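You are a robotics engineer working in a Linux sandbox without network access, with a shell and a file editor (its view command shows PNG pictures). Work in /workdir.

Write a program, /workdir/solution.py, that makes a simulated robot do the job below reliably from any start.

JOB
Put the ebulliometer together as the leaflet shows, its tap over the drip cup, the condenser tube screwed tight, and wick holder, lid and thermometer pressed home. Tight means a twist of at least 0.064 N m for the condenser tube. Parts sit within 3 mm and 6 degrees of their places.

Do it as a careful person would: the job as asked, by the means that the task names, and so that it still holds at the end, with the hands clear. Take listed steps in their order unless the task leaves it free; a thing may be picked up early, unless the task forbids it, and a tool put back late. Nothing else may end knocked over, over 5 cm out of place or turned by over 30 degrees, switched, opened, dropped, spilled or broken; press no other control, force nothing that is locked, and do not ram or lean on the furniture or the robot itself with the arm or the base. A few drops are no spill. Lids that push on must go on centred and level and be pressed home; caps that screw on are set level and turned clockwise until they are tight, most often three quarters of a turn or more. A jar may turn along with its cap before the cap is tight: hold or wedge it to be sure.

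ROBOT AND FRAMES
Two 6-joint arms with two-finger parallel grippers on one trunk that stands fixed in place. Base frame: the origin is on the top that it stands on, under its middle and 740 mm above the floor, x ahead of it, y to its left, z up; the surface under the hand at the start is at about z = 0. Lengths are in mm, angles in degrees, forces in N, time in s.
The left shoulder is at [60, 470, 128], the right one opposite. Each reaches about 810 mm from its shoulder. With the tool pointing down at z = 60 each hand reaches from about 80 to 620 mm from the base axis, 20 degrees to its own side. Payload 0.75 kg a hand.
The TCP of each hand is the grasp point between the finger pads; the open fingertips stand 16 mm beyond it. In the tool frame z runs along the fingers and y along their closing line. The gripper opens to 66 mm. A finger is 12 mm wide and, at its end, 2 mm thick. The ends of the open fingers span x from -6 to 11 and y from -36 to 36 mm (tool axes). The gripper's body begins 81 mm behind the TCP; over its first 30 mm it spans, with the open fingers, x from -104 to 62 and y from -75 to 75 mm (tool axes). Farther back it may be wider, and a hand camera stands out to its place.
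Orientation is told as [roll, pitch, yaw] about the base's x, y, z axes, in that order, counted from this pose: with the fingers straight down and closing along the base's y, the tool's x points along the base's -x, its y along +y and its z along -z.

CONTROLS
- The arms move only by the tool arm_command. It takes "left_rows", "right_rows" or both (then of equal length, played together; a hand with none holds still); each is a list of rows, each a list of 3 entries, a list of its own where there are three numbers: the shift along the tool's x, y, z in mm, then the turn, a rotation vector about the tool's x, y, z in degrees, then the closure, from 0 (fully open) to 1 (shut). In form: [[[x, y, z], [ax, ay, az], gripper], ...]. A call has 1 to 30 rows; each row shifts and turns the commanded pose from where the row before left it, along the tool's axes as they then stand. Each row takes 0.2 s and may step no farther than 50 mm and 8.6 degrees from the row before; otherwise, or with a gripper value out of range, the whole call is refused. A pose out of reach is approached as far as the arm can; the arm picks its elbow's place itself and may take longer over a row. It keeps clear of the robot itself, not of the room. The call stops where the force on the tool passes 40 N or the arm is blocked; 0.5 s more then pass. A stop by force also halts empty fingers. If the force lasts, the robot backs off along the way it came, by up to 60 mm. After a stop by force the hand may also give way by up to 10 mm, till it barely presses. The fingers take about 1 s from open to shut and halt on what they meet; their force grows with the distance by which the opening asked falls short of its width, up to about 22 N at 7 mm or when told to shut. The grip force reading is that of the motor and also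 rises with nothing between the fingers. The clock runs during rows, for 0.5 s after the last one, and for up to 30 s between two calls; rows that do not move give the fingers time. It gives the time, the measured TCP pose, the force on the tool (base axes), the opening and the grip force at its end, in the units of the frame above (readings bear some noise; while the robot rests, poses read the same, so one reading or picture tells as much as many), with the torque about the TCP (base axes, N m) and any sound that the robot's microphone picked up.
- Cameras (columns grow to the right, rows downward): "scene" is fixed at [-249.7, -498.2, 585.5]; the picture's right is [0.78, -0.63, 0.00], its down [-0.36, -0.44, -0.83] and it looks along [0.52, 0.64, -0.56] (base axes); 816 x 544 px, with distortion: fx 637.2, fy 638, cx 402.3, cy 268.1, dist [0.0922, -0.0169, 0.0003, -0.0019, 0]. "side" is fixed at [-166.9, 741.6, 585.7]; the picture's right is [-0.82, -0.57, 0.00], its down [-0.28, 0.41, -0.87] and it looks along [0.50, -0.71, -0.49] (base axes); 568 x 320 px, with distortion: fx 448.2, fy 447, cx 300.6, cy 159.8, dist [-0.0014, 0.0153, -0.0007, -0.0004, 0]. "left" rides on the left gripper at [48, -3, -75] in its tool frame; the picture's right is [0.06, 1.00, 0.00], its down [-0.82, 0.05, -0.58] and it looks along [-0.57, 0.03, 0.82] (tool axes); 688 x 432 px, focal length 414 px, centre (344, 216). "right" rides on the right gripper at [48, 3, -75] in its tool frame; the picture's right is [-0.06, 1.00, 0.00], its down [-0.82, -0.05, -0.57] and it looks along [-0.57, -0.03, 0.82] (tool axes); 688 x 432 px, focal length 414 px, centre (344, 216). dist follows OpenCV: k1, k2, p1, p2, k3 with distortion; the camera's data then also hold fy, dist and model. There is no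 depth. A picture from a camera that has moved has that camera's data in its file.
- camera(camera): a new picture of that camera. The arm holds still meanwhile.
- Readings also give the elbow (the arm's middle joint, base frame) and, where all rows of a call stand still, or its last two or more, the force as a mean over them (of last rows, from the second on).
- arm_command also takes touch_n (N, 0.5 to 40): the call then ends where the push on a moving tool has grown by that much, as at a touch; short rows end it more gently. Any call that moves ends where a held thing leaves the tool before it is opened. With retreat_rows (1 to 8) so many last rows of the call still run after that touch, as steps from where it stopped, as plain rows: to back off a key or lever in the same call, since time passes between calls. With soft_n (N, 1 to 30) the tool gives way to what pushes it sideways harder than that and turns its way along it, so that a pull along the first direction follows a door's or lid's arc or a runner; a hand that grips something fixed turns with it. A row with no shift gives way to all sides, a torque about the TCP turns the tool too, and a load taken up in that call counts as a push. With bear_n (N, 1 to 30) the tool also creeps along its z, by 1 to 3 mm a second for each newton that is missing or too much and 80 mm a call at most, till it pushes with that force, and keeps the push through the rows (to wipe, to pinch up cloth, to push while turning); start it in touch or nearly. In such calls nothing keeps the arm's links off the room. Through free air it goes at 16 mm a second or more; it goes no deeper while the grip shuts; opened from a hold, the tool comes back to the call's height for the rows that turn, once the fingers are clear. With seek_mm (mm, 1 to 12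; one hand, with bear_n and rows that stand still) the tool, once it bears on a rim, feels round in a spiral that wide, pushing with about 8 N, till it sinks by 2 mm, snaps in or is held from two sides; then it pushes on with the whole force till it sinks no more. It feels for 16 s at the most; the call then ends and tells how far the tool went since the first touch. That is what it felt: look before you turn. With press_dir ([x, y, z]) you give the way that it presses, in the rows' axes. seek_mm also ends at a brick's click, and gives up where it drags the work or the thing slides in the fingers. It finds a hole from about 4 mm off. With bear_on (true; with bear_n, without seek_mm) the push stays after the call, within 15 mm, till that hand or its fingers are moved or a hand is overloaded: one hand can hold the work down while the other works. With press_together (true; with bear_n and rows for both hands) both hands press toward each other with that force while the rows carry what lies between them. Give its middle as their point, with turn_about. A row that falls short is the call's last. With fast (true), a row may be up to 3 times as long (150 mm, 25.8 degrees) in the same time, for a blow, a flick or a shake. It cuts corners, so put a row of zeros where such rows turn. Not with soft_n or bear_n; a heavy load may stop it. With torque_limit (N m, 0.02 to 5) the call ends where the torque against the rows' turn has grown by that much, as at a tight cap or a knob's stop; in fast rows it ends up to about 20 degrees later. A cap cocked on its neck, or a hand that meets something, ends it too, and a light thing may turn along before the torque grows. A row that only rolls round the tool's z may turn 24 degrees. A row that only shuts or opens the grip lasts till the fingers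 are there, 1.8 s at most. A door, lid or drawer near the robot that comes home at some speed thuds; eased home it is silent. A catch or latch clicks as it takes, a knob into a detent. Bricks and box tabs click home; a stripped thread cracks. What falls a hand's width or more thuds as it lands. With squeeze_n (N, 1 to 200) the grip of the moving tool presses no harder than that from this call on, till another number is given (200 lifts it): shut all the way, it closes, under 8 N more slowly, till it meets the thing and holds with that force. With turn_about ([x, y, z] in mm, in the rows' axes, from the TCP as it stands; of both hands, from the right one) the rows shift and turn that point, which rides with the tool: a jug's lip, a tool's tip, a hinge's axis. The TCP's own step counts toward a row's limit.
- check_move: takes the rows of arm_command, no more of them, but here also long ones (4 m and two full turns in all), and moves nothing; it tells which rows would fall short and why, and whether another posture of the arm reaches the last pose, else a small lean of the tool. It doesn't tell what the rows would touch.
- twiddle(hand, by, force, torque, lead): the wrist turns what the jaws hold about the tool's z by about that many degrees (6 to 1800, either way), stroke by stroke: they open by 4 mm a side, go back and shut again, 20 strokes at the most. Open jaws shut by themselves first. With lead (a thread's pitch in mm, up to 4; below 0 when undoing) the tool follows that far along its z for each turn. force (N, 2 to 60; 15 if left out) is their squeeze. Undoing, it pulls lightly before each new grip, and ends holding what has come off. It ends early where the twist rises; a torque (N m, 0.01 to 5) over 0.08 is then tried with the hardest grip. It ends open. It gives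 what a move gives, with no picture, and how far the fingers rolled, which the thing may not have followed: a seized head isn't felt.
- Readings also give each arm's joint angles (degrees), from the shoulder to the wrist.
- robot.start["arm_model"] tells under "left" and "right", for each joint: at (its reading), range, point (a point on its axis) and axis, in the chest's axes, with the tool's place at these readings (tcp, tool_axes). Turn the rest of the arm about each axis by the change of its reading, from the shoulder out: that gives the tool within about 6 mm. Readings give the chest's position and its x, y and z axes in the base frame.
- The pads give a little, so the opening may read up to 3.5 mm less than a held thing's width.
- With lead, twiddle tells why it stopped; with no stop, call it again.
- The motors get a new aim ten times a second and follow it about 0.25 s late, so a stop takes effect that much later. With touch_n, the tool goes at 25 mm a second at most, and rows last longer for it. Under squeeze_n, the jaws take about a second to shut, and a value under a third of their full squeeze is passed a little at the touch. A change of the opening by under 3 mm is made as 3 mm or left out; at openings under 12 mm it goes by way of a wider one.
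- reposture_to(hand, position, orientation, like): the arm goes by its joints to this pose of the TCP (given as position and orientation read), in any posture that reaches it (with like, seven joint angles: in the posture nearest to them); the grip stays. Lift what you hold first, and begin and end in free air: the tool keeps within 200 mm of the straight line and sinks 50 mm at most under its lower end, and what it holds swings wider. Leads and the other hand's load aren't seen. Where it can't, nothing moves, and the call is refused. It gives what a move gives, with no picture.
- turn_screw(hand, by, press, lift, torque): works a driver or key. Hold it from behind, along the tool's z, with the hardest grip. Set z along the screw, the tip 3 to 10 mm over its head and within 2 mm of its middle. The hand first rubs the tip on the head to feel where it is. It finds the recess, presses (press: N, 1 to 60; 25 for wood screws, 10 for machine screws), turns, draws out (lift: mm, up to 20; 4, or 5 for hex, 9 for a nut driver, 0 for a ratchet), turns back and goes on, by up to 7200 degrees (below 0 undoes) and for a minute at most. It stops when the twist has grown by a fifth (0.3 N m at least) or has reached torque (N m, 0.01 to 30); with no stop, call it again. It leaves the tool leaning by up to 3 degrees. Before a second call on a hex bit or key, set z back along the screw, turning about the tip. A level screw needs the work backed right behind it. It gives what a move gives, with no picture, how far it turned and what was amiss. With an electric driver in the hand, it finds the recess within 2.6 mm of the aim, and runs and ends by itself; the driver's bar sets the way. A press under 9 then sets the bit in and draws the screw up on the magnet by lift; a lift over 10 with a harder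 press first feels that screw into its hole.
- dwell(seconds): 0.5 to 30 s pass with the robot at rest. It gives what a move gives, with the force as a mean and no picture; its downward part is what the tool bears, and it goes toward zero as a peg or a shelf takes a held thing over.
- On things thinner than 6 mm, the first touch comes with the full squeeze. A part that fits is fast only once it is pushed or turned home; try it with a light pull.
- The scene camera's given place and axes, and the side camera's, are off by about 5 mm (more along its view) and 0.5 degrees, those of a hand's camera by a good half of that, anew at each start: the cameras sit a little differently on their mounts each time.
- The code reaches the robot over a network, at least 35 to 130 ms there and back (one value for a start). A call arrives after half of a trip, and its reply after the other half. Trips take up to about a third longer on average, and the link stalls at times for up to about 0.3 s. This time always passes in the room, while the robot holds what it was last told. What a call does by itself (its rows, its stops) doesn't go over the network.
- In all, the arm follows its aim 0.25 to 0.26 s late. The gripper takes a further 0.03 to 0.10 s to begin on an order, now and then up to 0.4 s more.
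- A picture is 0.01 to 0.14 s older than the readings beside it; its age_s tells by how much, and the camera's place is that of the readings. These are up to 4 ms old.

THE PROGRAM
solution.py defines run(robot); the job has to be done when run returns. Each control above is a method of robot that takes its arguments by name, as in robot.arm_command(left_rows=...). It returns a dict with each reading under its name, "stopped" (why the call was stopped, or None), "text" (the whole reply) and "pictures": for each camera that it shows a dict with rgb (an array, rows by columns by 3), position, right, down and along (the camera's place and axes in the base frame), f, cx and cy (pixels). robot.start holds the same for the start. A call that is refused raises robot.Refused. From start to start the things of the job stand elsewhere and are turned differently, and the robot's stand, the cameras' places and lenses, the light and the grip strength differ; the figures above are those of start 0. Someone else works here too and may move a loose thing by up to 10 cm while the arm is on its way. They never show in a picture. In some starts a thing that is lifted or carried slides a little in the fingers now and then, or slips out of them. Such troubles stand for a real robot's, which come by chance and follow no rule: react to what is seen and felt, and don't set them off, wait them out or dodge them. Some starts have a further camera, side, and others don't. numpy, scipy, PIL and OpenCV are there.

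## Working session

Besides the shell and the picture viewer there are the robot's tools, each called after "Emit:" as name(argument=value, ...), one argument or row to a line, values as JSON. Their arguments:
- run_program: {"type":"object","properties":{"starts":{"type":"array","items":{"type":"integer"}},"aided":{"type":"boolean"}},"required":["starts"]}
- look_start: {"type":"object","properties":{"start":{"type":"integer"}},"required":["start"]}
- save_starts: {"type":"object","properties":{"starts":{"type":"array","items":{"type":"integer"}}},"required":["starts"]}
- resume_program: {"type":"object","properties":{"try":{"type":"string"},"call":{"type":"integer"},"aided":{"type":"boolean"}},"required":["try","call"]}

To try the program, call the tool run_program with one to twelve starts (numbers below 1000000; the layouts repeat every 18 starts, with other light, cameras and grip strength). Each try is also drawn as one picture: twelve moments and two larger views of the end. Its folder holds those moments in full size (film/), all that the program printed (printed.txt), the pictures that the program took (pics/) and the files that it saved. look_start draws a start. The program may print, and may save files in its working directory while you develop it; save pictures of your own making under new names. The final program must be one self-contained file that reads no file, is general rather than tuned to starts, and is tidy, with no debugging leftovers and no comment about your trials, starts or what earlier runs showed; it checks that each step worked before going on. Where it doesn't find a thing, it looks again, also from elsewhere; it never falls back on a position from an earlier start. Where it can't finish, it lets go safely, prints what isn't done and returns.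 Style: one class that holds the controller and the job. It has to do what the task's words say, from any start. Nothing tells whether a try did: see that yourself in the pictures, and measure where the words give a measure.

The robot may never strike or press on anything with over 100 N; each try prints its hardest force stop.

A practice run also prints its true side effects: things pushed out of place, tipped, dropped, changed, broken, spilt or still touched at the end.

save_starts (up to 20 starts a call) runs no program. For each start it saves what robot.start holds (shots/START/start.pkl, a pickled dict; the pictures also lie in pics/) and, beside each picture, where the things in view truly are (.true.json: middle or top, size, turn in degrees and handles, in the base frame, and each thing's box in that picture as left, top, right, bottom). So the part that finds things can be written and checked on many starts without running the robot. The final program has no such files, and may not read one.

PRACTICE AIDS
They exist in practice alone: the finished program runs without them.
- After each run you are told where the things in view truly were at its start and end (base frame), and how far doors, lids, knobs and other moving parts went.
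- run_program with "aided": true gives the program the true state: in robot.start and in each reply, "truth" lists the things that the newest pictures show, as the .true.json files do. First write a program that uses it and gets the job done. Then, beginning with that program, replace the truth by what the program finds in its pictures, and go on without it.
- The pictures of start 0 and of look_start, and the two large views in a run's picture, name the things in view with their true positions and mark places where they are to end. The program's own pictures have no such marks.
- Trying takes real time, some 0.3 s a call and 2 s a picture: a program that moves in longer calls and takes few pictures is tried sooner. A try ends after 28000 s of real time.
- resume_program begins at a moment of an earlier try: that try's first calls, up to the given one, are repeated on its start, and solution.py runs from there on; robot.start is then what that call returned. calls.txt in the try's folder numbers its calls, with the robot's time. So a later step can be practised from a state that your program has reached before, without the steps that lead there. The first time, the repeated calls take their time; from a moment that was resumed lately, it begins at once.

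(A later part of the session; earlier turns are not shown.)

View /workdir/runs/018_start21/film.png

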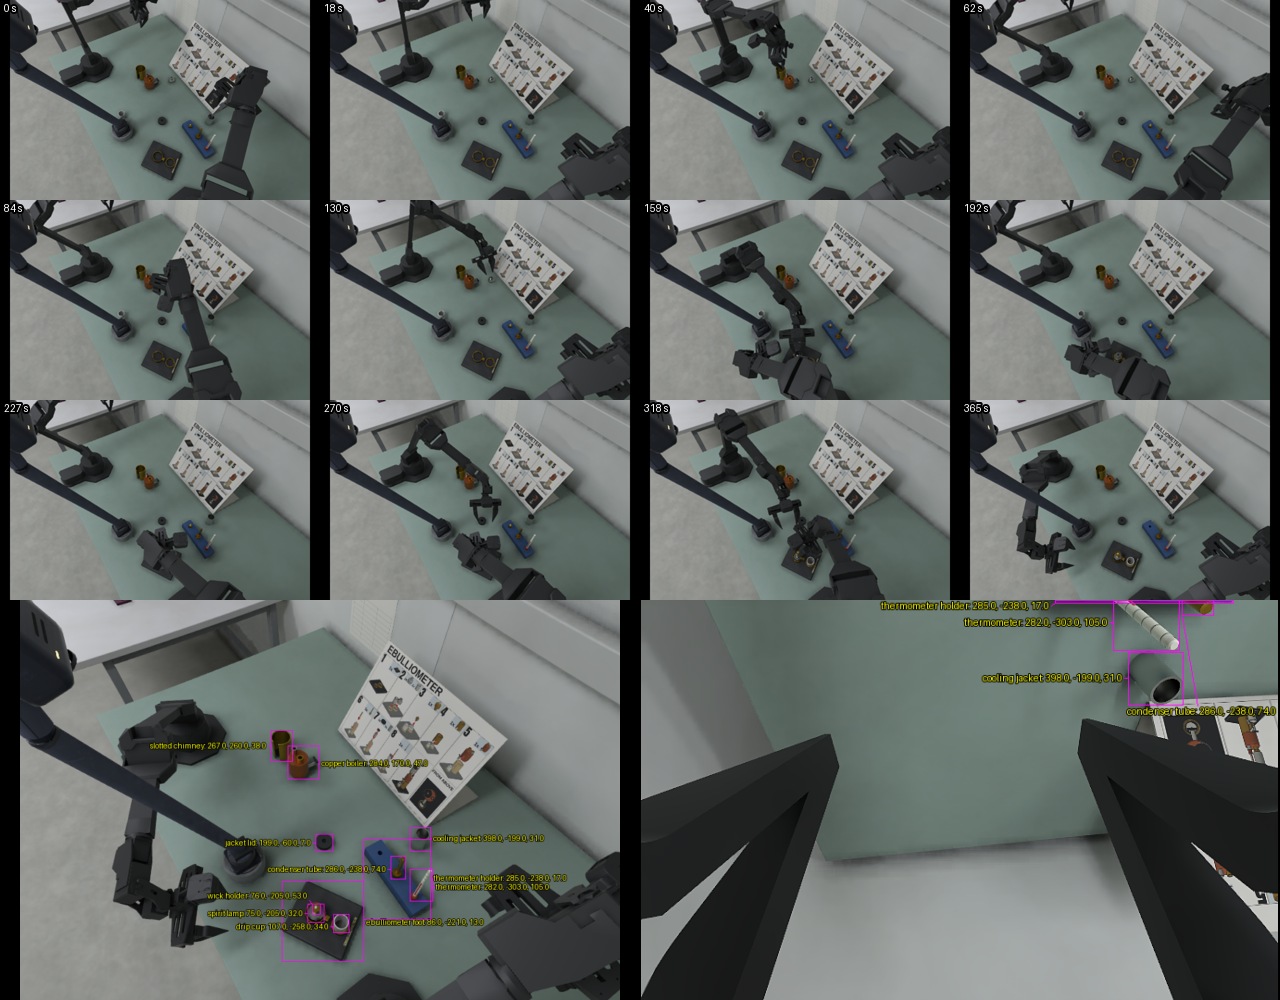

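```bash
cd /workdir && wc -l src/*.py && cat src/a_geometry.py
```

```text
  183 src/a_geometry.py
  197 src/b_shapes.py
  178 src/c_pictures.py
  331 src/d_estimate.py
  229 src/e_motion.py
  478 src/f_skills.py
    4 src/z_run.py
 1600 total
"""Assembles an ebulliometer with two arms.

The hand cameras find the parts by their edges. One Kalman filter keeps the poses of the parts
together with the errors of both arms, so that every picture also calibrates the arms. For each
part one hand carries it while the other hand watches it from the side.

Lengths are in mm, angles in radians, forces in N. A pose is a 4 x 4 matrix and a twist is a shift
followed by a rotation vector; most helpers also take whole stacks of them.
"""
from copy import deepcopy
from types import SimpleNamespace

import cv2
import numpy as np
from numpy import radians
from numpy.linalg import inv, norm, solve
from scipy.sparse.csgraph import shortest_path
from scipy.spatial.transform import Rotation


# ---------------------------------------------------------------- geometry

X, Y, Z = np.eye(3)


def pose(position=(0, 0, 0), axes=np.eye(3)):
    position, axes = np.asarray(position, float), np.asarray(axes, float)
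    result = np.zeros(np.broadcast_shapes(position.shape[:-1], axes.shape[:-2]) + (4, 4))
    result[..., :3, :3], result[..., :3, 3], result[..., 3, 3] = axes, position, 1
    return result


def shift(x=0, y=0, z=0):
    return pose(np.stack(np.broadcast_arrays(x, y, z), -1))


def spin(axis, angle):
    """The pose that is turned about coordinate axis 0, 1 or 2."""
    i, j = (axis + 1) % 3, (axis + 2) % 3
    result = pose(np.zeros(np.shape(angle) + (3,)))
    result[..., i, i] = result[..., j, j] = np.cos(angle)
    result[..., j, i], result[..., i, j] = np.sin(angle), -np.sin(angle)
    return result


def twist(vector):
    vector = np.asarray(vector, float)
    return pose(vector[..., :3], Rotation.from_rotvec(vector[..., 3:]).as_matrix())


def untwist(frame):
    return np.concatenate([frame[..., :3, 3], Rotation.from_matrix(frame[..., :3, :3]).as_rotvec()], -1)


def adjoint(frame):
    """The matrix that takes small twists from a frame to its parent."""
    axes = frame[:3, :3]
    return np.block([[axes, np.cross(frame[:3, 3], axes.T).T], [np.zeros((3, 3)), axes]])


def turned(frame, vectors):
    return vectors @ frame[..., :3, :3].swapaxes(-1, -2)


def placed(frame, points):
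    return turned(frame, points) + frame[..., None, :3, 3]


def unit(vectors):
    return vectors / np.maximum(norm(vectors, axis=-1, keepdims=True), 1e-12)


def spread(across, up=None, tilt=0.0, yaw=None):
    """The covariance of a twist from its deviations in mm and degrees."""
    up, yaw = across if up is None else up, tilt if yaw is None else yaw
    return np.diag(np.r_[across, across, up, radians([tilt, tilt, yaw])] ** 2)


# ---------------------------------------------------------------- arms

SIDE = {"left": -1, "right": 1}
OTHER = {"left": "right", "right": "left"}
SHOULDER = {hand: np.array([60.0, -470.0 * side, 128.0]) for hand, side in SIDE.items()}
UPPER_ARM, UPPER_BEND, FOREARM, HAND_LENGTH = 305.85, radians(11.23), 300.0, 199.7
DOWN = spin(1, np.pi)
OPEN = 66.0
PAD = shift(3, 0, 8)
JOINT_STIFFNESS = 1000 * np.array([95, 310, 300, 55, 125, 50])
JOINT_RANGE = radians([(-100, 130), (-90, 66), (28, 165), (-140, 140), (12, 122), (-168, 168)])
JOINT_PLAY = radians([0.13, 0.5, 0.1, 0, 0, 0])
PARKED = radians([0, -35, 95, 0, 110, 0])
MOUNT = {hand: pose([47.5, 2.8 * side, -75.5], Rotation.from_matrix(
    [[-0.0597 * side, -0.8166, -0.5741], [0.9982, -0.0487 * side, -0.0344 * side], [0, -0.5751, 0.818]]
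).as_matrix()) for hand, side in SIDE.items()}


def link_frames(hand, joints):
    """The frames of upper arm, forearm and tool."""
    side = SIDE[hand]
    q1, q2, q3, q4, q5, q6 = np.moveaxis(joints, -1, 0)
    upper = pose(SHOULDER[hand]) @ spin(2, side * q1) @ spin(1, q2 + UPPER_BEND)
    fore = upper @ shift(z=UPPER_ARM) @ spin(1, q3 - UPPER_BEND - np.pi / 2)
    wrist = fore @ shift(FOREARM) @ spin(0, side * q4) @ spin(1, q5) @ spin(0, side * q6)
    return upper, fore, wrist @ spin(1, np.pi / 2) @ shift(z=HAND_LENGTH)


def solve_joints(hand, tool):
    """The joints for a tool pose, elbow up; NaN where it is out of reach."""
    side = SIDE[hand]
    x, y, z = np.moveaxis(tool[..., :3, 3] - HAND_LENGTH * tool[..., :3, 2] - SHOULDER[hand], -1, 0)
    span = np.sqrt(x * x + y * y + z * z)
    heading, rise = np.arctan2(y, x), np.arcsin(z / span)
    with np.errstate(invalid="ignore"):
        upper = np.arccos((UPPER_ARM ** 2 + span ** 2 - FOREARM ** 2) / (2 * UPPER_ARM * span)) + rise
        fore = np.arccos((FOREARM ** 2 + span ** 2 - UPPER_ARM ** 2) / (2 * FOREARM * span)) - rise
    wrist = spin(1, -fore) @ spin(2, -heading) @ tool @ spin(1, -np.pi / 2)
    return np.stack([side * heading, np.pi / 2 - upper - UPPER_BEND, fore + upper + UPPER_BEND,
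                     side * np.arctan2(wrist[..., 1, 0], -wrist[..., 2, 0]),
                     np.arccos(wrist[..., 0, 0].clip(-1, 1)),
                     side * np.arctan2(wrist[..., 0, 1], wrist[..., 0, 2])], -1)


def joint_margin(joints):
    """How far the joints keep from their limits, a straight elbow and a straight wrist."""
    return np.nan_to_num(np.minimum(joints - JOINT_RANGE[:, 0], JOINT_RANGE[:, 1] - joints), nan=-9).min(-1)


def pointing(heading, lean):
    """The tool pointing down, leaning toward the heading with its camera behind."""
    return spin(2, heading) @ spin(1, -lean) @ DOWN


def grips(tips, leans, headings):
    """Tool poses that hold an upright axis between the pads, with the fingertips at this height."""
    return (shift(z=tips + 7.8 * np.cos(leans) + 5.2 * np.sin(leans)) @ pointing(headings, leans) @ inv(PAD))


def true_frames(hand, joints, error):
    """Upper arm, forearm, tool and camera where they truly are. The error of an arm is a twist of
    its base, six joint offsets, a twist that drifts with the posture and a twist of the camera."""
    base = pose(SHOULDER[hand]) @ twist(error[..., :6]) @ pose(-SHOULDER[hand])
    upper, fore, tool = link_frames(hand, joints + error[..., 6:12])
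    tool = base @ tool @ twist(error[..., 12:18])
    return base @ upper, base @ fore, tool, tool @ MOUNT[hand] @ twist(error[..., 18:])


def true_joints(hand, tool, error):
    """The joint readings at which the tool truly has this pose."""
    base = pose(SHOULDER[hand]) @ twist(error[:6]) @ pose(-SHOULDER[hand])
    return solve_joints(hand, inv(base) @ tool @ inv(twist(error[12:18]))) - error[6:12]


def error_slopes(hand, joints, error):
    """How tool and camera twist, each in its own frame, with each entry of the arm's error."""
    frames = true_frames(hand, joints, error + np.vstack([np.zeros(24), 1e-5 * np.eye(24)]))
    return [untwist(inv(frame[0]) @ frame[1:]).T / 1e-5 for frame in frames[2:]]


# Balls (x, y, z, radius) that cover the links; those of a finger count y from its inner face.
FINGER_BALLS = np.array([(x, radius, z, radius) for z, radius, row in [
    (13, 3, (-1, 3, 7)), (7, 4, (-2, 7)), (0, 5.5, (-3, 7)), (-10, 7.5, (-4, 7)), (-24, 11, (-6, 7)),
    (-42, 15, (-8, 6)), (-64, 19, (-5, 5))] for x in row])
HAND_BALLS = np.array([(x, y, -99, 20) for x in (-8, 8) for y in (-57, -30, 0, 30, 57)] + [
    (0, 0, -130, 35), (0, 0, -165, 35), (0, 0, -200, 38), (-45, 0, -115, 28), (-78, 0, -113, 30),
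    (48, 0, -86, 17), (32, 0, -108, 18)], float)
FOREARM_BALLS = np.array([(x, 0, 0, 38) for x in range(0, 300, 50)], float)
UPPER_BALLS = np.array([(-20, 0, z, 50) for z in (130, 190, 250)], float)
FIXED_BALLS = np.array([(60, 470, 20, 95), (60, -470, 20, 95), (0, 0, 5, 52), (0, 0, 30, 52), (0, 0, 70, 42)]
                       + [(-0.33 * z, 0, 105 + z, 30) for z in range(0, 600, 30)], float)


def moved_balls(frame, balls):
    centres = placed(frame, balls[:, :3])
    return np.concatenate([centres, np.broadcast_to(balls[:, 3:], centres.shape[:-1] + (1,))], -1)


def arm_balls(frames, gap):
    finger = FINGER_BALLS + [0, gap / 2, 0, 0]
    hand = np.vstack([finger, finger * [1, -1, 1, 1], HAND_BALLS])
    return np.concatenate([moved_balls(frame, balls)
                           for frame, balls in zip(frames, (UPPER_BALLS, FOREARM_BALLS, hand))], -2)
```

```bash
cd /workdir && cat src/b_shapes.py src/c_pictures.py
```

```text
# ---------------------------------------------------------------- shapes
# An edge is a row of samples (point, direction, radius). With a radius, the point lies on the axis
# of a cylinder and the sample stands for one side of its outline.

def ring(radius, z, at=(0, 0), gap=0.0):
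    count = int(12 + 1.3 * radius)
    angle = gap - np.pi / 2 + (np.arange(count) + 0.5) / count * 2 * (np.pi - gap)
    cos, sin, zero = np.cos(angle), np.sin(angle), np.zeros(count)
    return np.c_[at[0] + radius * cos, at[1] + radius * sin, z + zero, -sin, cos, zero, zero]


def line(start, end, radius=0.0, step=4.0):
    start, end = np.array(start, float), np.array(end, float)
    count = int(norm(end - start) / step) + 2
    points = start + (np.arange(count)[:, None] + 0.5) / count * (end - start)
    return np.c_[points, np.tile([*unit(end - start), radius], (count, 1))]


def rod(start, end, radius):
    return np.vstack([line(start, end, radius), line(start, end, -radius)])


def wall(radius, bottom, top, at=(0, 0), flare=0.0):
    samples = rod([*at, bottom], [*at, top], radius)
    samples[:, 6] *= 1 + flare * (samples[:, 2] - bottom) / (top - bottom) / radius
    return samples


def outline(corners, radius=0.0, step=6.0):
    return np.vstack([line(a, b, radius, step) for a, b in zip(corners, [*corners[1:], corners[0]])])


def rectangle(half_x, low_y, high_y, z):
    return [(-half_x, low_y, z), (half_x, low_y, z), (half_x, high_y, z), (-half_x, high_y, z)]


def pipe(outer, bottom, top, inner=-1.0, at=(0, 0), gap=0.0):
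    """An upright solid of revolution; gap is the half angle of a slot that faces -y."""
    return (*at, inner, outer, bottom, top, gap)


def block(low, high, *cuts):
    """A box as planes (normal, offset), less what further planes cut off."""
    return np.vstack([np.c_[np.eye(3), high], -np.c_[np.eye(3), low], *cuts])


def shape(edges, pipes=(), blocks=(), round_=True):
    samples = np.vstack(edges)
    ends = [samples[:, :3]] + [[(x, y, z0), (x, y, z1)] for x, y, _, _, z0, z1, _ in pipes]
    points = np.vstack(ends)
    centre = (points.min(0) + points.max(0)) / 2
    balls = [(x, y, z, 1.1 * outer) for x, y, _, outer, bottom, top, _ in pipes
             for z in np.linspace(bottom, top, 2 * int((top - bottom) / max(outer, 8)) + 3)[1::2]]
    balls += [(*(planes[:3, 3] - planes[3:6, 3]) / 2, norm(planes[:3, 3] + planes[3:6, 3]) / 2) for planes in blocks]
    return SimpleNamespace(edges=edges, samples=samples, pipes=pipes, blocks=blocks, balls=np.array(balls), round=round_,
                           centre=centre, radius=norm(points - centre, axis=1).max() + 5, height=points[:, 2].max())


def finger_shape(gap):
    edges = [((8.15, 0, 15.8), (-1.6, 0, 15.8)), ((-1.6, 0, 15.8), (-22.7, 5.8, -42)),
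             ((8.15, 1.9, 15.8), (14.6, 15.8, -16))]
    return shape([line(*((np.array(edge) + [0, gap / 2, 0]) * [1, side, 1]), step=2)
                  for edge in edges for side in (1, -1)])


# The origin of a part is the bottom of its axis; slot, tap and the foot's small ring lie toward -y.
SLOT = radians(17.7)
SMALL_RING, BRASS_PORT, STEEL_PORT = (0, -62), (-13, 0), (19, 0)
SHAPES = {
    "foot": shape(
        [outline(rectangle(58.7, -88.7, 48.7, 9), 6.3), ring(23.55, 26.3), ring(20.5, 23.7), ring(24.75, 15),
         ring(20.6, 23, SMALL_RING), ring(16.3, 20.8, SMALL_RING), ring(20.35, 14.9, SMALL_RING),
         outline(rectangle(6, -33.8, -24.8, 25.6), step=4)],
        [pipe(24.6, 14, 21, 20.8), pipe(23.5, 21, 23.4, 20.8), pipe(23.5, 23.4, 26, 22.1),
         pipe(20.2, 14, 20.2, 17, SMALL_RING), pipe(20.6, 20.2, 23, 19.3, SMALL_RING)],
        [block((-63, -93, 0), (63, 53, 13)), block((-6, -33.8, 13), (6, -24.8, 25.6))], False),
    "rack": shape(
        [outline(rectangle(95, -25, 25, 34)), outline(rectangle(95.3, -25.3, 25.3, 4.5))]
        + [line((x, y, 4), (x, y, 34)) for x in (-95, 95) for y in (-25, 25)],
        blocks=[block((-95, -25, 0), (95, 25, 34))], round_=False),
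    "leaflet": shape(
        [outline([(-210, -95.5, 0), (210, -95.5, 0), (210, 57.5, 263), (-210, 57.5, 263)], step=12)],
        blocks=[block((-210, -95, 0), (210, 96, 265), (0, -0.866, 0.5, 82))], round_=False),
    "lamp": shape(
        [ring(19, 17.1), ring(16, 21.9), ring(9.45, 21.8), ring(9.55, 33.8), ring(6.55, 33.9), ring(5.4, 31.9),
         ring(18.95, 1), wall(18.95, 2, 17), wall(9.35, 22, 34)],
        [pipe(18.7, 0, 17), pipe(16, 17, 21.7), pipe(9.3, 21.7, 32, 5.6), pipe(9.3, 32, 33.8, 6.5)]),
    "cup": shape(
        [ring(16.5, 38), ring(14.4, 38), ring(14.65, 0.1), wall(14.7, 0, 38, flare=1.8)],
        [pipe(14.6, 0, 10), pipe(15.3, 10, 24), pipe(16.2, 24, 38, 14.4)]),
    "wick": shape(
        [ring(9.4, 20.4), ring(8.5, 22), ring(9.3, 11), ring(2.05, 29), ring(3, 22), ring(4.9, 1.9), ring(3.8, 0.4),
         wall(9.25, 11.4, 20), wall(3, 22, 28), wall(4.9, 2, 11)],
        [pipe(3.8, 0.4, 1.9), pipe(4.9, 1.9, 11), pipe(9.3, 11, 20.4), pipe(8.5, 20.4, 22), pipe(3, 22, 27.9)]),
    "chimney": shape(
        [ring(radius, z, gap=SLOT) for radius in (28.7, 26) for z in (0, 74.5)] + [wall(28.7, 0, 74.5)]
        + [line(foot, foot + 74.5 * Z) for radius in (28.7, 26) for side in (1, -1)
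           for foot in [radius * np.array([side * np.sin(SLOT), -np.cos(SLOT), 0])]],
        [pipe(28.55, 0, 74.5, 26, gap=SLOT)], round_=False),
    "boiler": shape(
        [ring(29.4, 69.7), ring(27.45, 72.8), ring(29.4, 17.6), ring(21.7, -0.3), wall(29.3, 18, 69.3), wall(24.8, 5, 15),
         ring(9.5, 86.7, BRASS_PORT), ring(6.6, 86.9, BRASS_PORT), ring(9.4, 72.7, BRASS_PORT),
         ring(8.25, 92.7, STEEL_PORT), ring(5.6, 92.9, STEEL_PORT), ring(8.05, 72.7, STEEL_PORT),
         wall(9.35, 73, 87, BRASS_PORT), wall(8.05, 73, 93, STEEL_PORT),
         rod((0, -30, 11.1), (0, -54, 11.1), 4.85), rod((-10, -58.2, 28), (10, -58.2, 28), 2.5)],
        [pipe(21, 0, 4), pipe(25, 4, 17), pipe(29.1, 17, 69.5), pipe(27.5, 69.5, 72.7),
         pipe(9.35, 72.7, 86.7, 6.6, BRASS_PORT), pipe(8.05, 72.7, 92.7, 5.6, STEEL_PORT)],
        [block((-3, -62, 8), (3, -25, 14)), block((-12, -60, 26), (12, -56.5, 30))], False),
    "tube": shape(
        [ring(11, 26.5), ring(11.35, 12.8), ring(5, 102.3), ring(3.4, 104.5), ring(5, 26.6), ring(4.9, 2.5), ring(3.6, 0.7),
         wall(12.1, 14, 25), wall(4.9, 27, 102), wall(4.9, 3, 12)],
        [pipe(3.6, 0.7, 2.5), pipe(4.9, 2.5, 12.8), pipe(11.3, 12.8, 25.5), pipe(11, 25.5, 26.5), pipe(4.9, 26.5, 102.3)]),
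    "jacket": shape(
        [ring(18, 62.2), ring(14.7, 62.2), ring(17.95, 0), wall(17.85, 0, 62)],
        [pipe(17.85, 0, 3, 5.5), pipe(17.85, 3, 62.2, 14.7)]),
    "lid": shape(
        [ring(21.5, 12.9), ring(5.65, 13), ring(21.3, 0), wall(21.4, 0, 12.9)],
        [pipe(21.3, 0, 12.9, 5.7)]),
    "thermometer": shape(
        [ring(7.55, 32.9), ring(6.3, 34.5), ring(7.5, 18.4), ring(3.4, 176.6), ring(2.2, 0.8), wall(7.45, 18.4, 32.9),
         wall(3.7, 35, 176), wall(3.35, 3, 18)],
        [pipe(3.4, 3, 18.4), pipe(7.4, 18.4, 32.9), pipe(3.7, 32.9, 176.6)]),
}


def step(base, seat, entry, arrival, tips, width, squeeze=200, press=0, rest=0.0):
    """How a part goes on its base. It is brought to the arrival first, its fit begins at the height of
    entry, and it is let go at that of rest, all from its seat. The fingertips take it at the height
    of tips, where it has this width. A part that snaps in is pressed with this force at least."""
    return SimpleNamespace(base=base, seat=shift(*seat), entry=entry, arrival=shift(*arrival), tips=tips, width=width,
                           squeeze=squeeze, press=press, rest=rest)


STEPS = {
    "lamp": step("foot", (0, 0, 14.7), 11.4, (0, 0, 40), 24.5, 18.6),
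    "cup": step("foot", (*SMALL_RING, 14.7), 8.3, (0, 0, 45), 18, 32, squeeze=12),
    "wick": step("lamp", (0, 0, 23), 11.1, (0, 0, 40), 12.5, 18.3, press=24),
    "chimney": step("foot", (0, 0, 15), 11.4, (0, 0, 85), 48, 57.3),
    "boiler": step("chimney", (0, 0, 57.1), 17, (0, 0, 50), 46, 58.4),
    "tube": step("boiler", (*BRASS_PORT, 74.6), 12.6, (0, 0, 40), 65, 9.6, rest=4.6),
    "jacket": step("tube", (0, 0, 26.3), 76.1, (0, 0, 108), 36, 35.8),
    "lid": step("jacket", (0, 0, 54.3), 14, (0, 0, 58), 2.5, 43, press=16),
    "thermometer": step("boiler", (*STEEL_PORT, 74.6), 18.4, (30, 0, 35), 112, 7, press=12),
}


def edge_points(samples, eye):
    """Where the edge samples lie for an eye at this place."""
    points, directions, radius = samples[:, :3], samples[:, 3:6], samples[:, 6:]
    toward = eye - points
    toward -= (toward * directions).sum(1, keepdims=True) * directions
    ratio = np.minimum(abs(radius) / np.maximum(norm(toward, axis=1, keepdims=True), 1e-9), 1)
    toward = unit(toward)
    return points + radius * np.sqrt(1 - ratio ** 2) * np.cross(directions, toward) + abs(radius) * ratio * toward


def hidden_by_shape(form, points, eye, skin=0.25):
    """Which points the solids of a shape hide from the eye."""
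    sight = eye - points + 1e-9
    hidden = np.zeros(len(points), bool)
    for x, y, inner, outer, bottom, top, gap in form.pipes:
        start, way = points[:, :2] - (x, y), sight[:, :2]
        a, b = (way * way).sum(1), (start * way).sum(1)
        root = np.sqrt(np.maximum(b * b - a * ((start * start).sum(1) - (outer - skin) ** 2), 0))
        faces = (np.array([[bottom + skin], [top - skin]]) - points[:, 2]) / sight[:, 2]
        enter = np.maximum((-b - root) / a, faces.min(0)).clip(0)
        leave = np.minimum((-b + root) / a, faces.max(0)).clip(None, 1)
        for along in (enter, leave):
            u, v = (start + along[:, None] * way).T
            hidden |= (leave > enter) & (np.hypot(u, v) > inner + skin) & (np.arctan2(abs(u), -v) >= 1.03 * gap)
    for planes in form.blocks:
        rate = sight @ planes[:, :3].T
        along = (planes[:, 3] - skin - points @ planes[:, :3].T) / rate
        hidden |= np.where(rate > 0, along, 1).min(1) > np.where(rate < 0, along, 0).max(1)
    return hidden


def hidden_by_balls(balls, points, eye):
    """Which balls (columns) hide which points (rows) from the eye."""
    sight, centres = points - eye, balls[:, :3] - eye
    squares = (sight * sight).sum(1, keepdims=True)
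    products = sight @ centres.T
    along = (products / squares).clip(0, 1)
    return (centres * centres).sum(1) - 2 * along * products + along * along * squares < balls[:, 3] ** 2


def distance_to_shape(form, points):
    distance = np.full(points.shape[:-1], np.inf)
    for x, y, _, outer, bottom, top, _ in form.pipes:
        aside = np.hypot(points[..., 0] - x, points[..., 1] - y) - outer
        above = np.maximum(points[..., 2] - top, bottom - points[..., 2])
        distance = np.minimum(distance, np.hypot(aside.clip(0), above.clip(0)) + np.maximum(aside, above).clip(None, 0))
    for planes in form.blocks:
        distance = np.minimum(distance, (points @ planes[:, :3].T - planes[:, 3]).max(-1))
    return distance


# ---------------------------------------------------------------- pictures

DIRECTIONS = 12
MODEL_ERROR = 0.17
OPPONENT = np.array([[1 / 3, 1 / 3, 1 / 3], [1.5, -1.5, 0], [0.5, 0.5, -1]], np.float32)
FINGER_HULL = np.array([(8.15, 0, 15.8), (-1.6, 0, 15.8), (8.15, 2, 15.8), (-33, 8.5, -70), (15, 17, -17),
                        (19, 45, -45), (-20, 90, -75)])


def make_view(picture, hand, joints, gaps):
    """A picture with its edge pixels and, for each edge direction, the distance to the next one."""
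    rgb = picture["rgb"].astype(np.float32)
    smooth = cv2.GaussianBlur(rgb, (0, 0), 0.7)
    shades = np.log(cv2.GaussianBlur(rgb, (0, 0), 1.0) + 24) @ OPPONENT.T
    dx, dy = cv2.Sobel(shades, -1, 1, 0, scale=1 / 8), cv2.Sobel(shades, -1, 0, 1, scale=1 / 8)
    xx, xy, yy = (dx * dx).sum(2), (dx * dy).sum(2), (dy * dy).sum(2)
    normal, strength = np.arctan2(2 * xy, xx - yy) / 2, np.sqrt((xx + yy + np.hypot(xx - yy, 2 * xy)) / 2)
    strength *= 100 / max(0.01, 3 * np.median(strength))
    edges = cv2.Canny((strength * np.cos(normal)).astype(np.int16), (strength * np.sin(normal)).astype(np.int16),
                      100, 160, L2gradient=True) > 0
    rows, columns = np.nonzero(edges)
    normal = normal[edges]
    distance = np.ones((DIRECTIONS,) + edges.shape, np.uint8)
    for index, layer in enumerate(distance):
        alike = np.cos(2 * (normal - index * np.pi / DIRECTIONS)) > np.cos(radians(40))
        layer[rows[alike], columns[alike]] = 0
        layer[:] = 4 * cv2.distanceTransform(layer, cv2.DIST_L2, 3).clip(0, 63)
    return SimpleNamespace(
        hand=hand, joints=joints, gaps=gaps, colour=smooth @ OPPONENT.T, distance=distance,
        edge_pixels=np.c_[columns, rows], edge_normals=normal, free=np.pad(np.ones(np.subtract(edges.shape, 8), bool), 4),
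        focal=picture["f"], centre=np.array([picture["cx"], picture["cy"]]) - 0.5)


def project(view, points):
    return points[..., :2] / np.maximum(points[..., 2:], 1e-3) * view.focal + view.centre


def pixel_index(view, pixels):
    height, width = view.free.shape
    return (pixels[..., 1] + 0.5).clip(0, height - 1).astype(int), (pixels[..., 0] + 0.5).clip(0, width - 1).astype(int)


def mask_fingers(view, mount):
    mask = np.zeros(view.free.shape, np.uint8)
    for side in (1, -1):
        corners = (FINGER_HULL + [0, view.gaps[view.hand] / 2, 0]) * [1, side, 1]
        cv2.fillConvexPoly(mask, cv2.convexHull(project(view, placed(inv(mount), corners)).astype(np.int32)), 1)
    view.free &= cv2.dilate(mask, np.ones((15, 15))) == 0


def image_normals(points, directions):
    along = directions[..., :2] * points[..., 2:] - points[..., :2] * directions[..., 2:]
    return along[..., ::-1] * [-1, 1]


def edge_support(view, frames, points, directions, tolerance, unseen=0.3):
    """For each pose in the camera's frame, the share of the edge points that lie on like edges."""
    points, directions = placed(frames, points), turned(frames, directions)
    normals = image_normals(points, directions)
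    layer = np.rint(np.arctan2(normals[..., 1], normals[..., 0]) * DIRECTIONS / np.pi).astype(int) % DIRECTIONS
    index = pixel_index(view, project(view, points))
    support = np.exp(-0.5 * (np.arange(256) / 4 / tolerance) ** 2)[view.distance[(layer, *index)]]
    return np.where(view.free[index], support, unseen).mean(-1)


def turn_support(view, frame, points, directions, tolerance):
    """What the picture's edges say for or against these; edges that fall together count as one."""
    seen = placed(frame, points)
    pixels, normals = project(view, seen), unit(image_normals(seen, turned(frame, directions)))
    apart = pixels[:, None] - pixels
    alike = ((abs((apart * normals[:, None]).sum(2)) < 2 * tolerance) & (abs(normals @ normals.T) > 0.8)
             & (norm(apart, axis=2) < 2.4 * view.focal / seen[:, 2:] + tolerance))
    return ((edge_support(view, frame, points[:, None], directions[:, None], tolerance) - 0.6) / alike.sum(1)).sum()


def edge_slopes(view, frame, points, directions):
    """Pixels and normals of edge points, and how they move along those with a twist of the thing."""
    seen = placed(frame, points)
    normals = unit(image_normals(seen, turned(frame, directions)))
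    scaled = normals * view.focal / seen[:, 2:]
    slopes = np.c_[scaled, -(scaled * seen[:, :2]).sum(1) / seen[:, 2]] @ frame[:3, :3]
    return project(view, seen), normals, np.c_[slopes, np.cross(points, slopes)]


def edge_offsets(view, pixels, normals, tolerance):
    """How far along its normal the picture's edge lies from each pixel, and how surely."""
    reach = np.ceil(3 * tolerance) + 1
    steps = np.arange(-reach, reach + 0.1, 0.5)
    profile = 0
    for aside in (-1.2, 0, 1.2):
        grid = (pixels + aside * normals[:, ::-1] * [1, -1])[:, None] + steps[:, None] * normals[:, None]
        profile = profile + cv2.remap(view.colour, grid.astype(np.float32), None, cv2.INTER_CUBIC,
                                      borderMode=cv2.BORDER_REPLICATE) / 3
    slope = norm(profile[:, 2:] - profile[:, :-2], axis=2)
    before, peak, after = slope[:, :-2], slope[:, 1:-1], slope[:, 2:]
    offsets = steps[2:-2] + (0.25 * (before - after) / np.minimum(before - 2 * peak + after, -1e-6)).clip(-0.5, 0.5)
    contrast = (peak / (profile[:, 2:-2, 0] + 24)) ** 2
    weights = (peak > before) & (peak >= after)
    weights = weights * contrast / (contrast + 0.03 ** 2) * np.exp(-0.5 * (offsets / tolerance) ** 2)
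    total = weights.sum(1)
    return (weights * offsets).sum(1) / (total + 1e-9), total / (total + 0.15) * np.minimum(3 * weights.max(1), 1)


def search_twists(view, frame, points, directions, prior, rng):
    """The few twists of a thing that lay its edges best on the picture's, by annealed sampling."""
    chosen = rng.permutation(len(points))[:120]
    points, directions = points[chosen], directions[chosen]
    root = np.linalg.cholesky(prior + 1e-12 * np.eye(6))
    slopes = edge_slopes(view, frame, points, directions)[2] @ root
    metric = slopes.T @ slopes / len(slopes)
    sizes = np.sqrt(np.linalg.eigvalsh(metric).clip(0))
    if sizes.max() < 0.7:
        return np.zeros((1, 6))
    count = int(np.clip(30 * np.prod(1 + sizes / 2), 120, 2400))
    trials = np.vstack([np.zeros(6), 1.3 * rng.normal(size=(count, 6))])
    for tolerance in [value for value in (6, 4, 2.7, 1.8, 1.3) if value < 2 + sizes.max()]:
        merit = edge_support(view, frame @ twist(trials @ root.T), points, directions, tolerance)
        best = trials[np.argsort(0.004 * (trials * trials).sum(1) - merit)[:count // 12 + 10]]
        jitter = np.linalg.cholesky(inv(metric / (0.35 * tolerance) ** 2 + 4 * np.eye(6)))
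        trials = np.vstack([best, best.repeat(5, 0) + rng.normal(size=(5 * len(best), 6)) @ jitter.T])
    distinct = []
    for trial in best:
        if all((trial - other) @ metric @ (trial - other) > 2 for other in distinct):
            distinct.append(trial)
    return np.array(distinct[:3]) @ root.T


def fit_edges(view, frame, points, directions, prior, start):
    """Refines a twist of a thing. Gives it with its support and the picture's information on it."""
    blur = MODEL_ERROR * view.focal / placed(frame, points)[:, 2].mean()
    for tolerance in (2, 1.5, 1.2, 1, 1):
        pixels, normals, slopes = edge_slopes(view, frame @ twist(start), points, directions)
        offsets, weights = edge_offsets(view, pixels, normals, np.hypot(tolerance, blur))
        slopes[:, :3] = slopes[:, :3] @ twist(start)[:3, :3].T
        weighted = slopes.T * weights / (0.16 + blur ** 2) / (1 + weights.sum() / 40)
        information, pull = weighted @ slopes, weighted @ (offsets + slopes @ start)
        start = prior @ solve(np.eye(6) + information @ prior, pull)
    return SimpleNamespace(twist=start, information=information, pull=pull, count=len(points),
                           support=edge_support(view, frame @ twist(start), points, directions, np.hypot(1.15, blur)))


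def guess_poses(view, camera, form, rest, rng, count=5000):
    """Poses on the table at which level edges of a thing, resting so, lie on the picture's edges."""
    above = placed(inv(rest), np.array([[0, 0, 1e4]]))[0]
    points, directions = edge_points(form.samples, above), form.samples[:, 3:6]
    shown = ~hidden_by_shape(form, points, above)
    points, directions = placed(rest, points[shown]), turned(rest, directions[shown])
    shown = abs(directions[:, 2]) < 0.95
    points, directions = points[shown], directions[shown]
    edges = rng.choice(np.flatnonzero(view.free[pixel_index(view, view.edge_pixels)]), count)
    samples = rng.choice(np.flatnonzero(abs(directions[:, 2]) < 0.3), count)
    ends = []
    for step in (0, 1):
        angle = view.edge_normals[edges]
        pixels = view.edge_pixels[edges] + step * np.c_[-np.sin(angle), np.cos(angle)]
        rays = turned(camera, np.c_[(pixels - view.centre) / view.focal, np.ones(count)])
        ends.append(camera[:3, 3] + rays * (points[samples, 2:] - camera[2, 3]) / np.minimum(rays[:, 2:], -0.01))
    dx, dy, _ = (ends[1] - ends[0]).T
    yaw = np.arctan2(dy, dx) - np.arctan2(directions[samples, 1], directions[samples, 0]) + np.pi * rng.integers(2, size=count)
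    poses = pose(ends[0]) @ spin(2, yaw) @ pose(-points[samples])
    poses = poses[(abs(poses[:, :2, 3] - (330, 0)) < (400, 750)).all(1)]
    if not len(poses):
        return []
    chosen = rng.permutation(len(points))[:64]
    points, directions = points[chosen], directions[chosen]
    for tolerance in (3.5, 2.5, 1.8, 1.3):
        support = edge_support(view, inv(camera) @ poses, points, directions, tolerance)
        best = np.argsort(-support)[:120]
        found, support = poses[best], support[best]
        jitter = tolerance * np.array([0.5, 0.5, 0, 0, 0, 1 / form.radius]) * rng.normal(size=(4 * len(best), 6))
        poses = np.concatenate([found, found.repeat(4, 0) @ twist(jitter)])
    guesses = []
    for value, guess in zip(support, found):
        if all(norm(guess[:3, 3] - other[:3, 3]) > 15 for _, other in guesses):
            guesses.append((value, guess))
    return [(value, guess @ rest) for value, guess in guesses[:3]]
```

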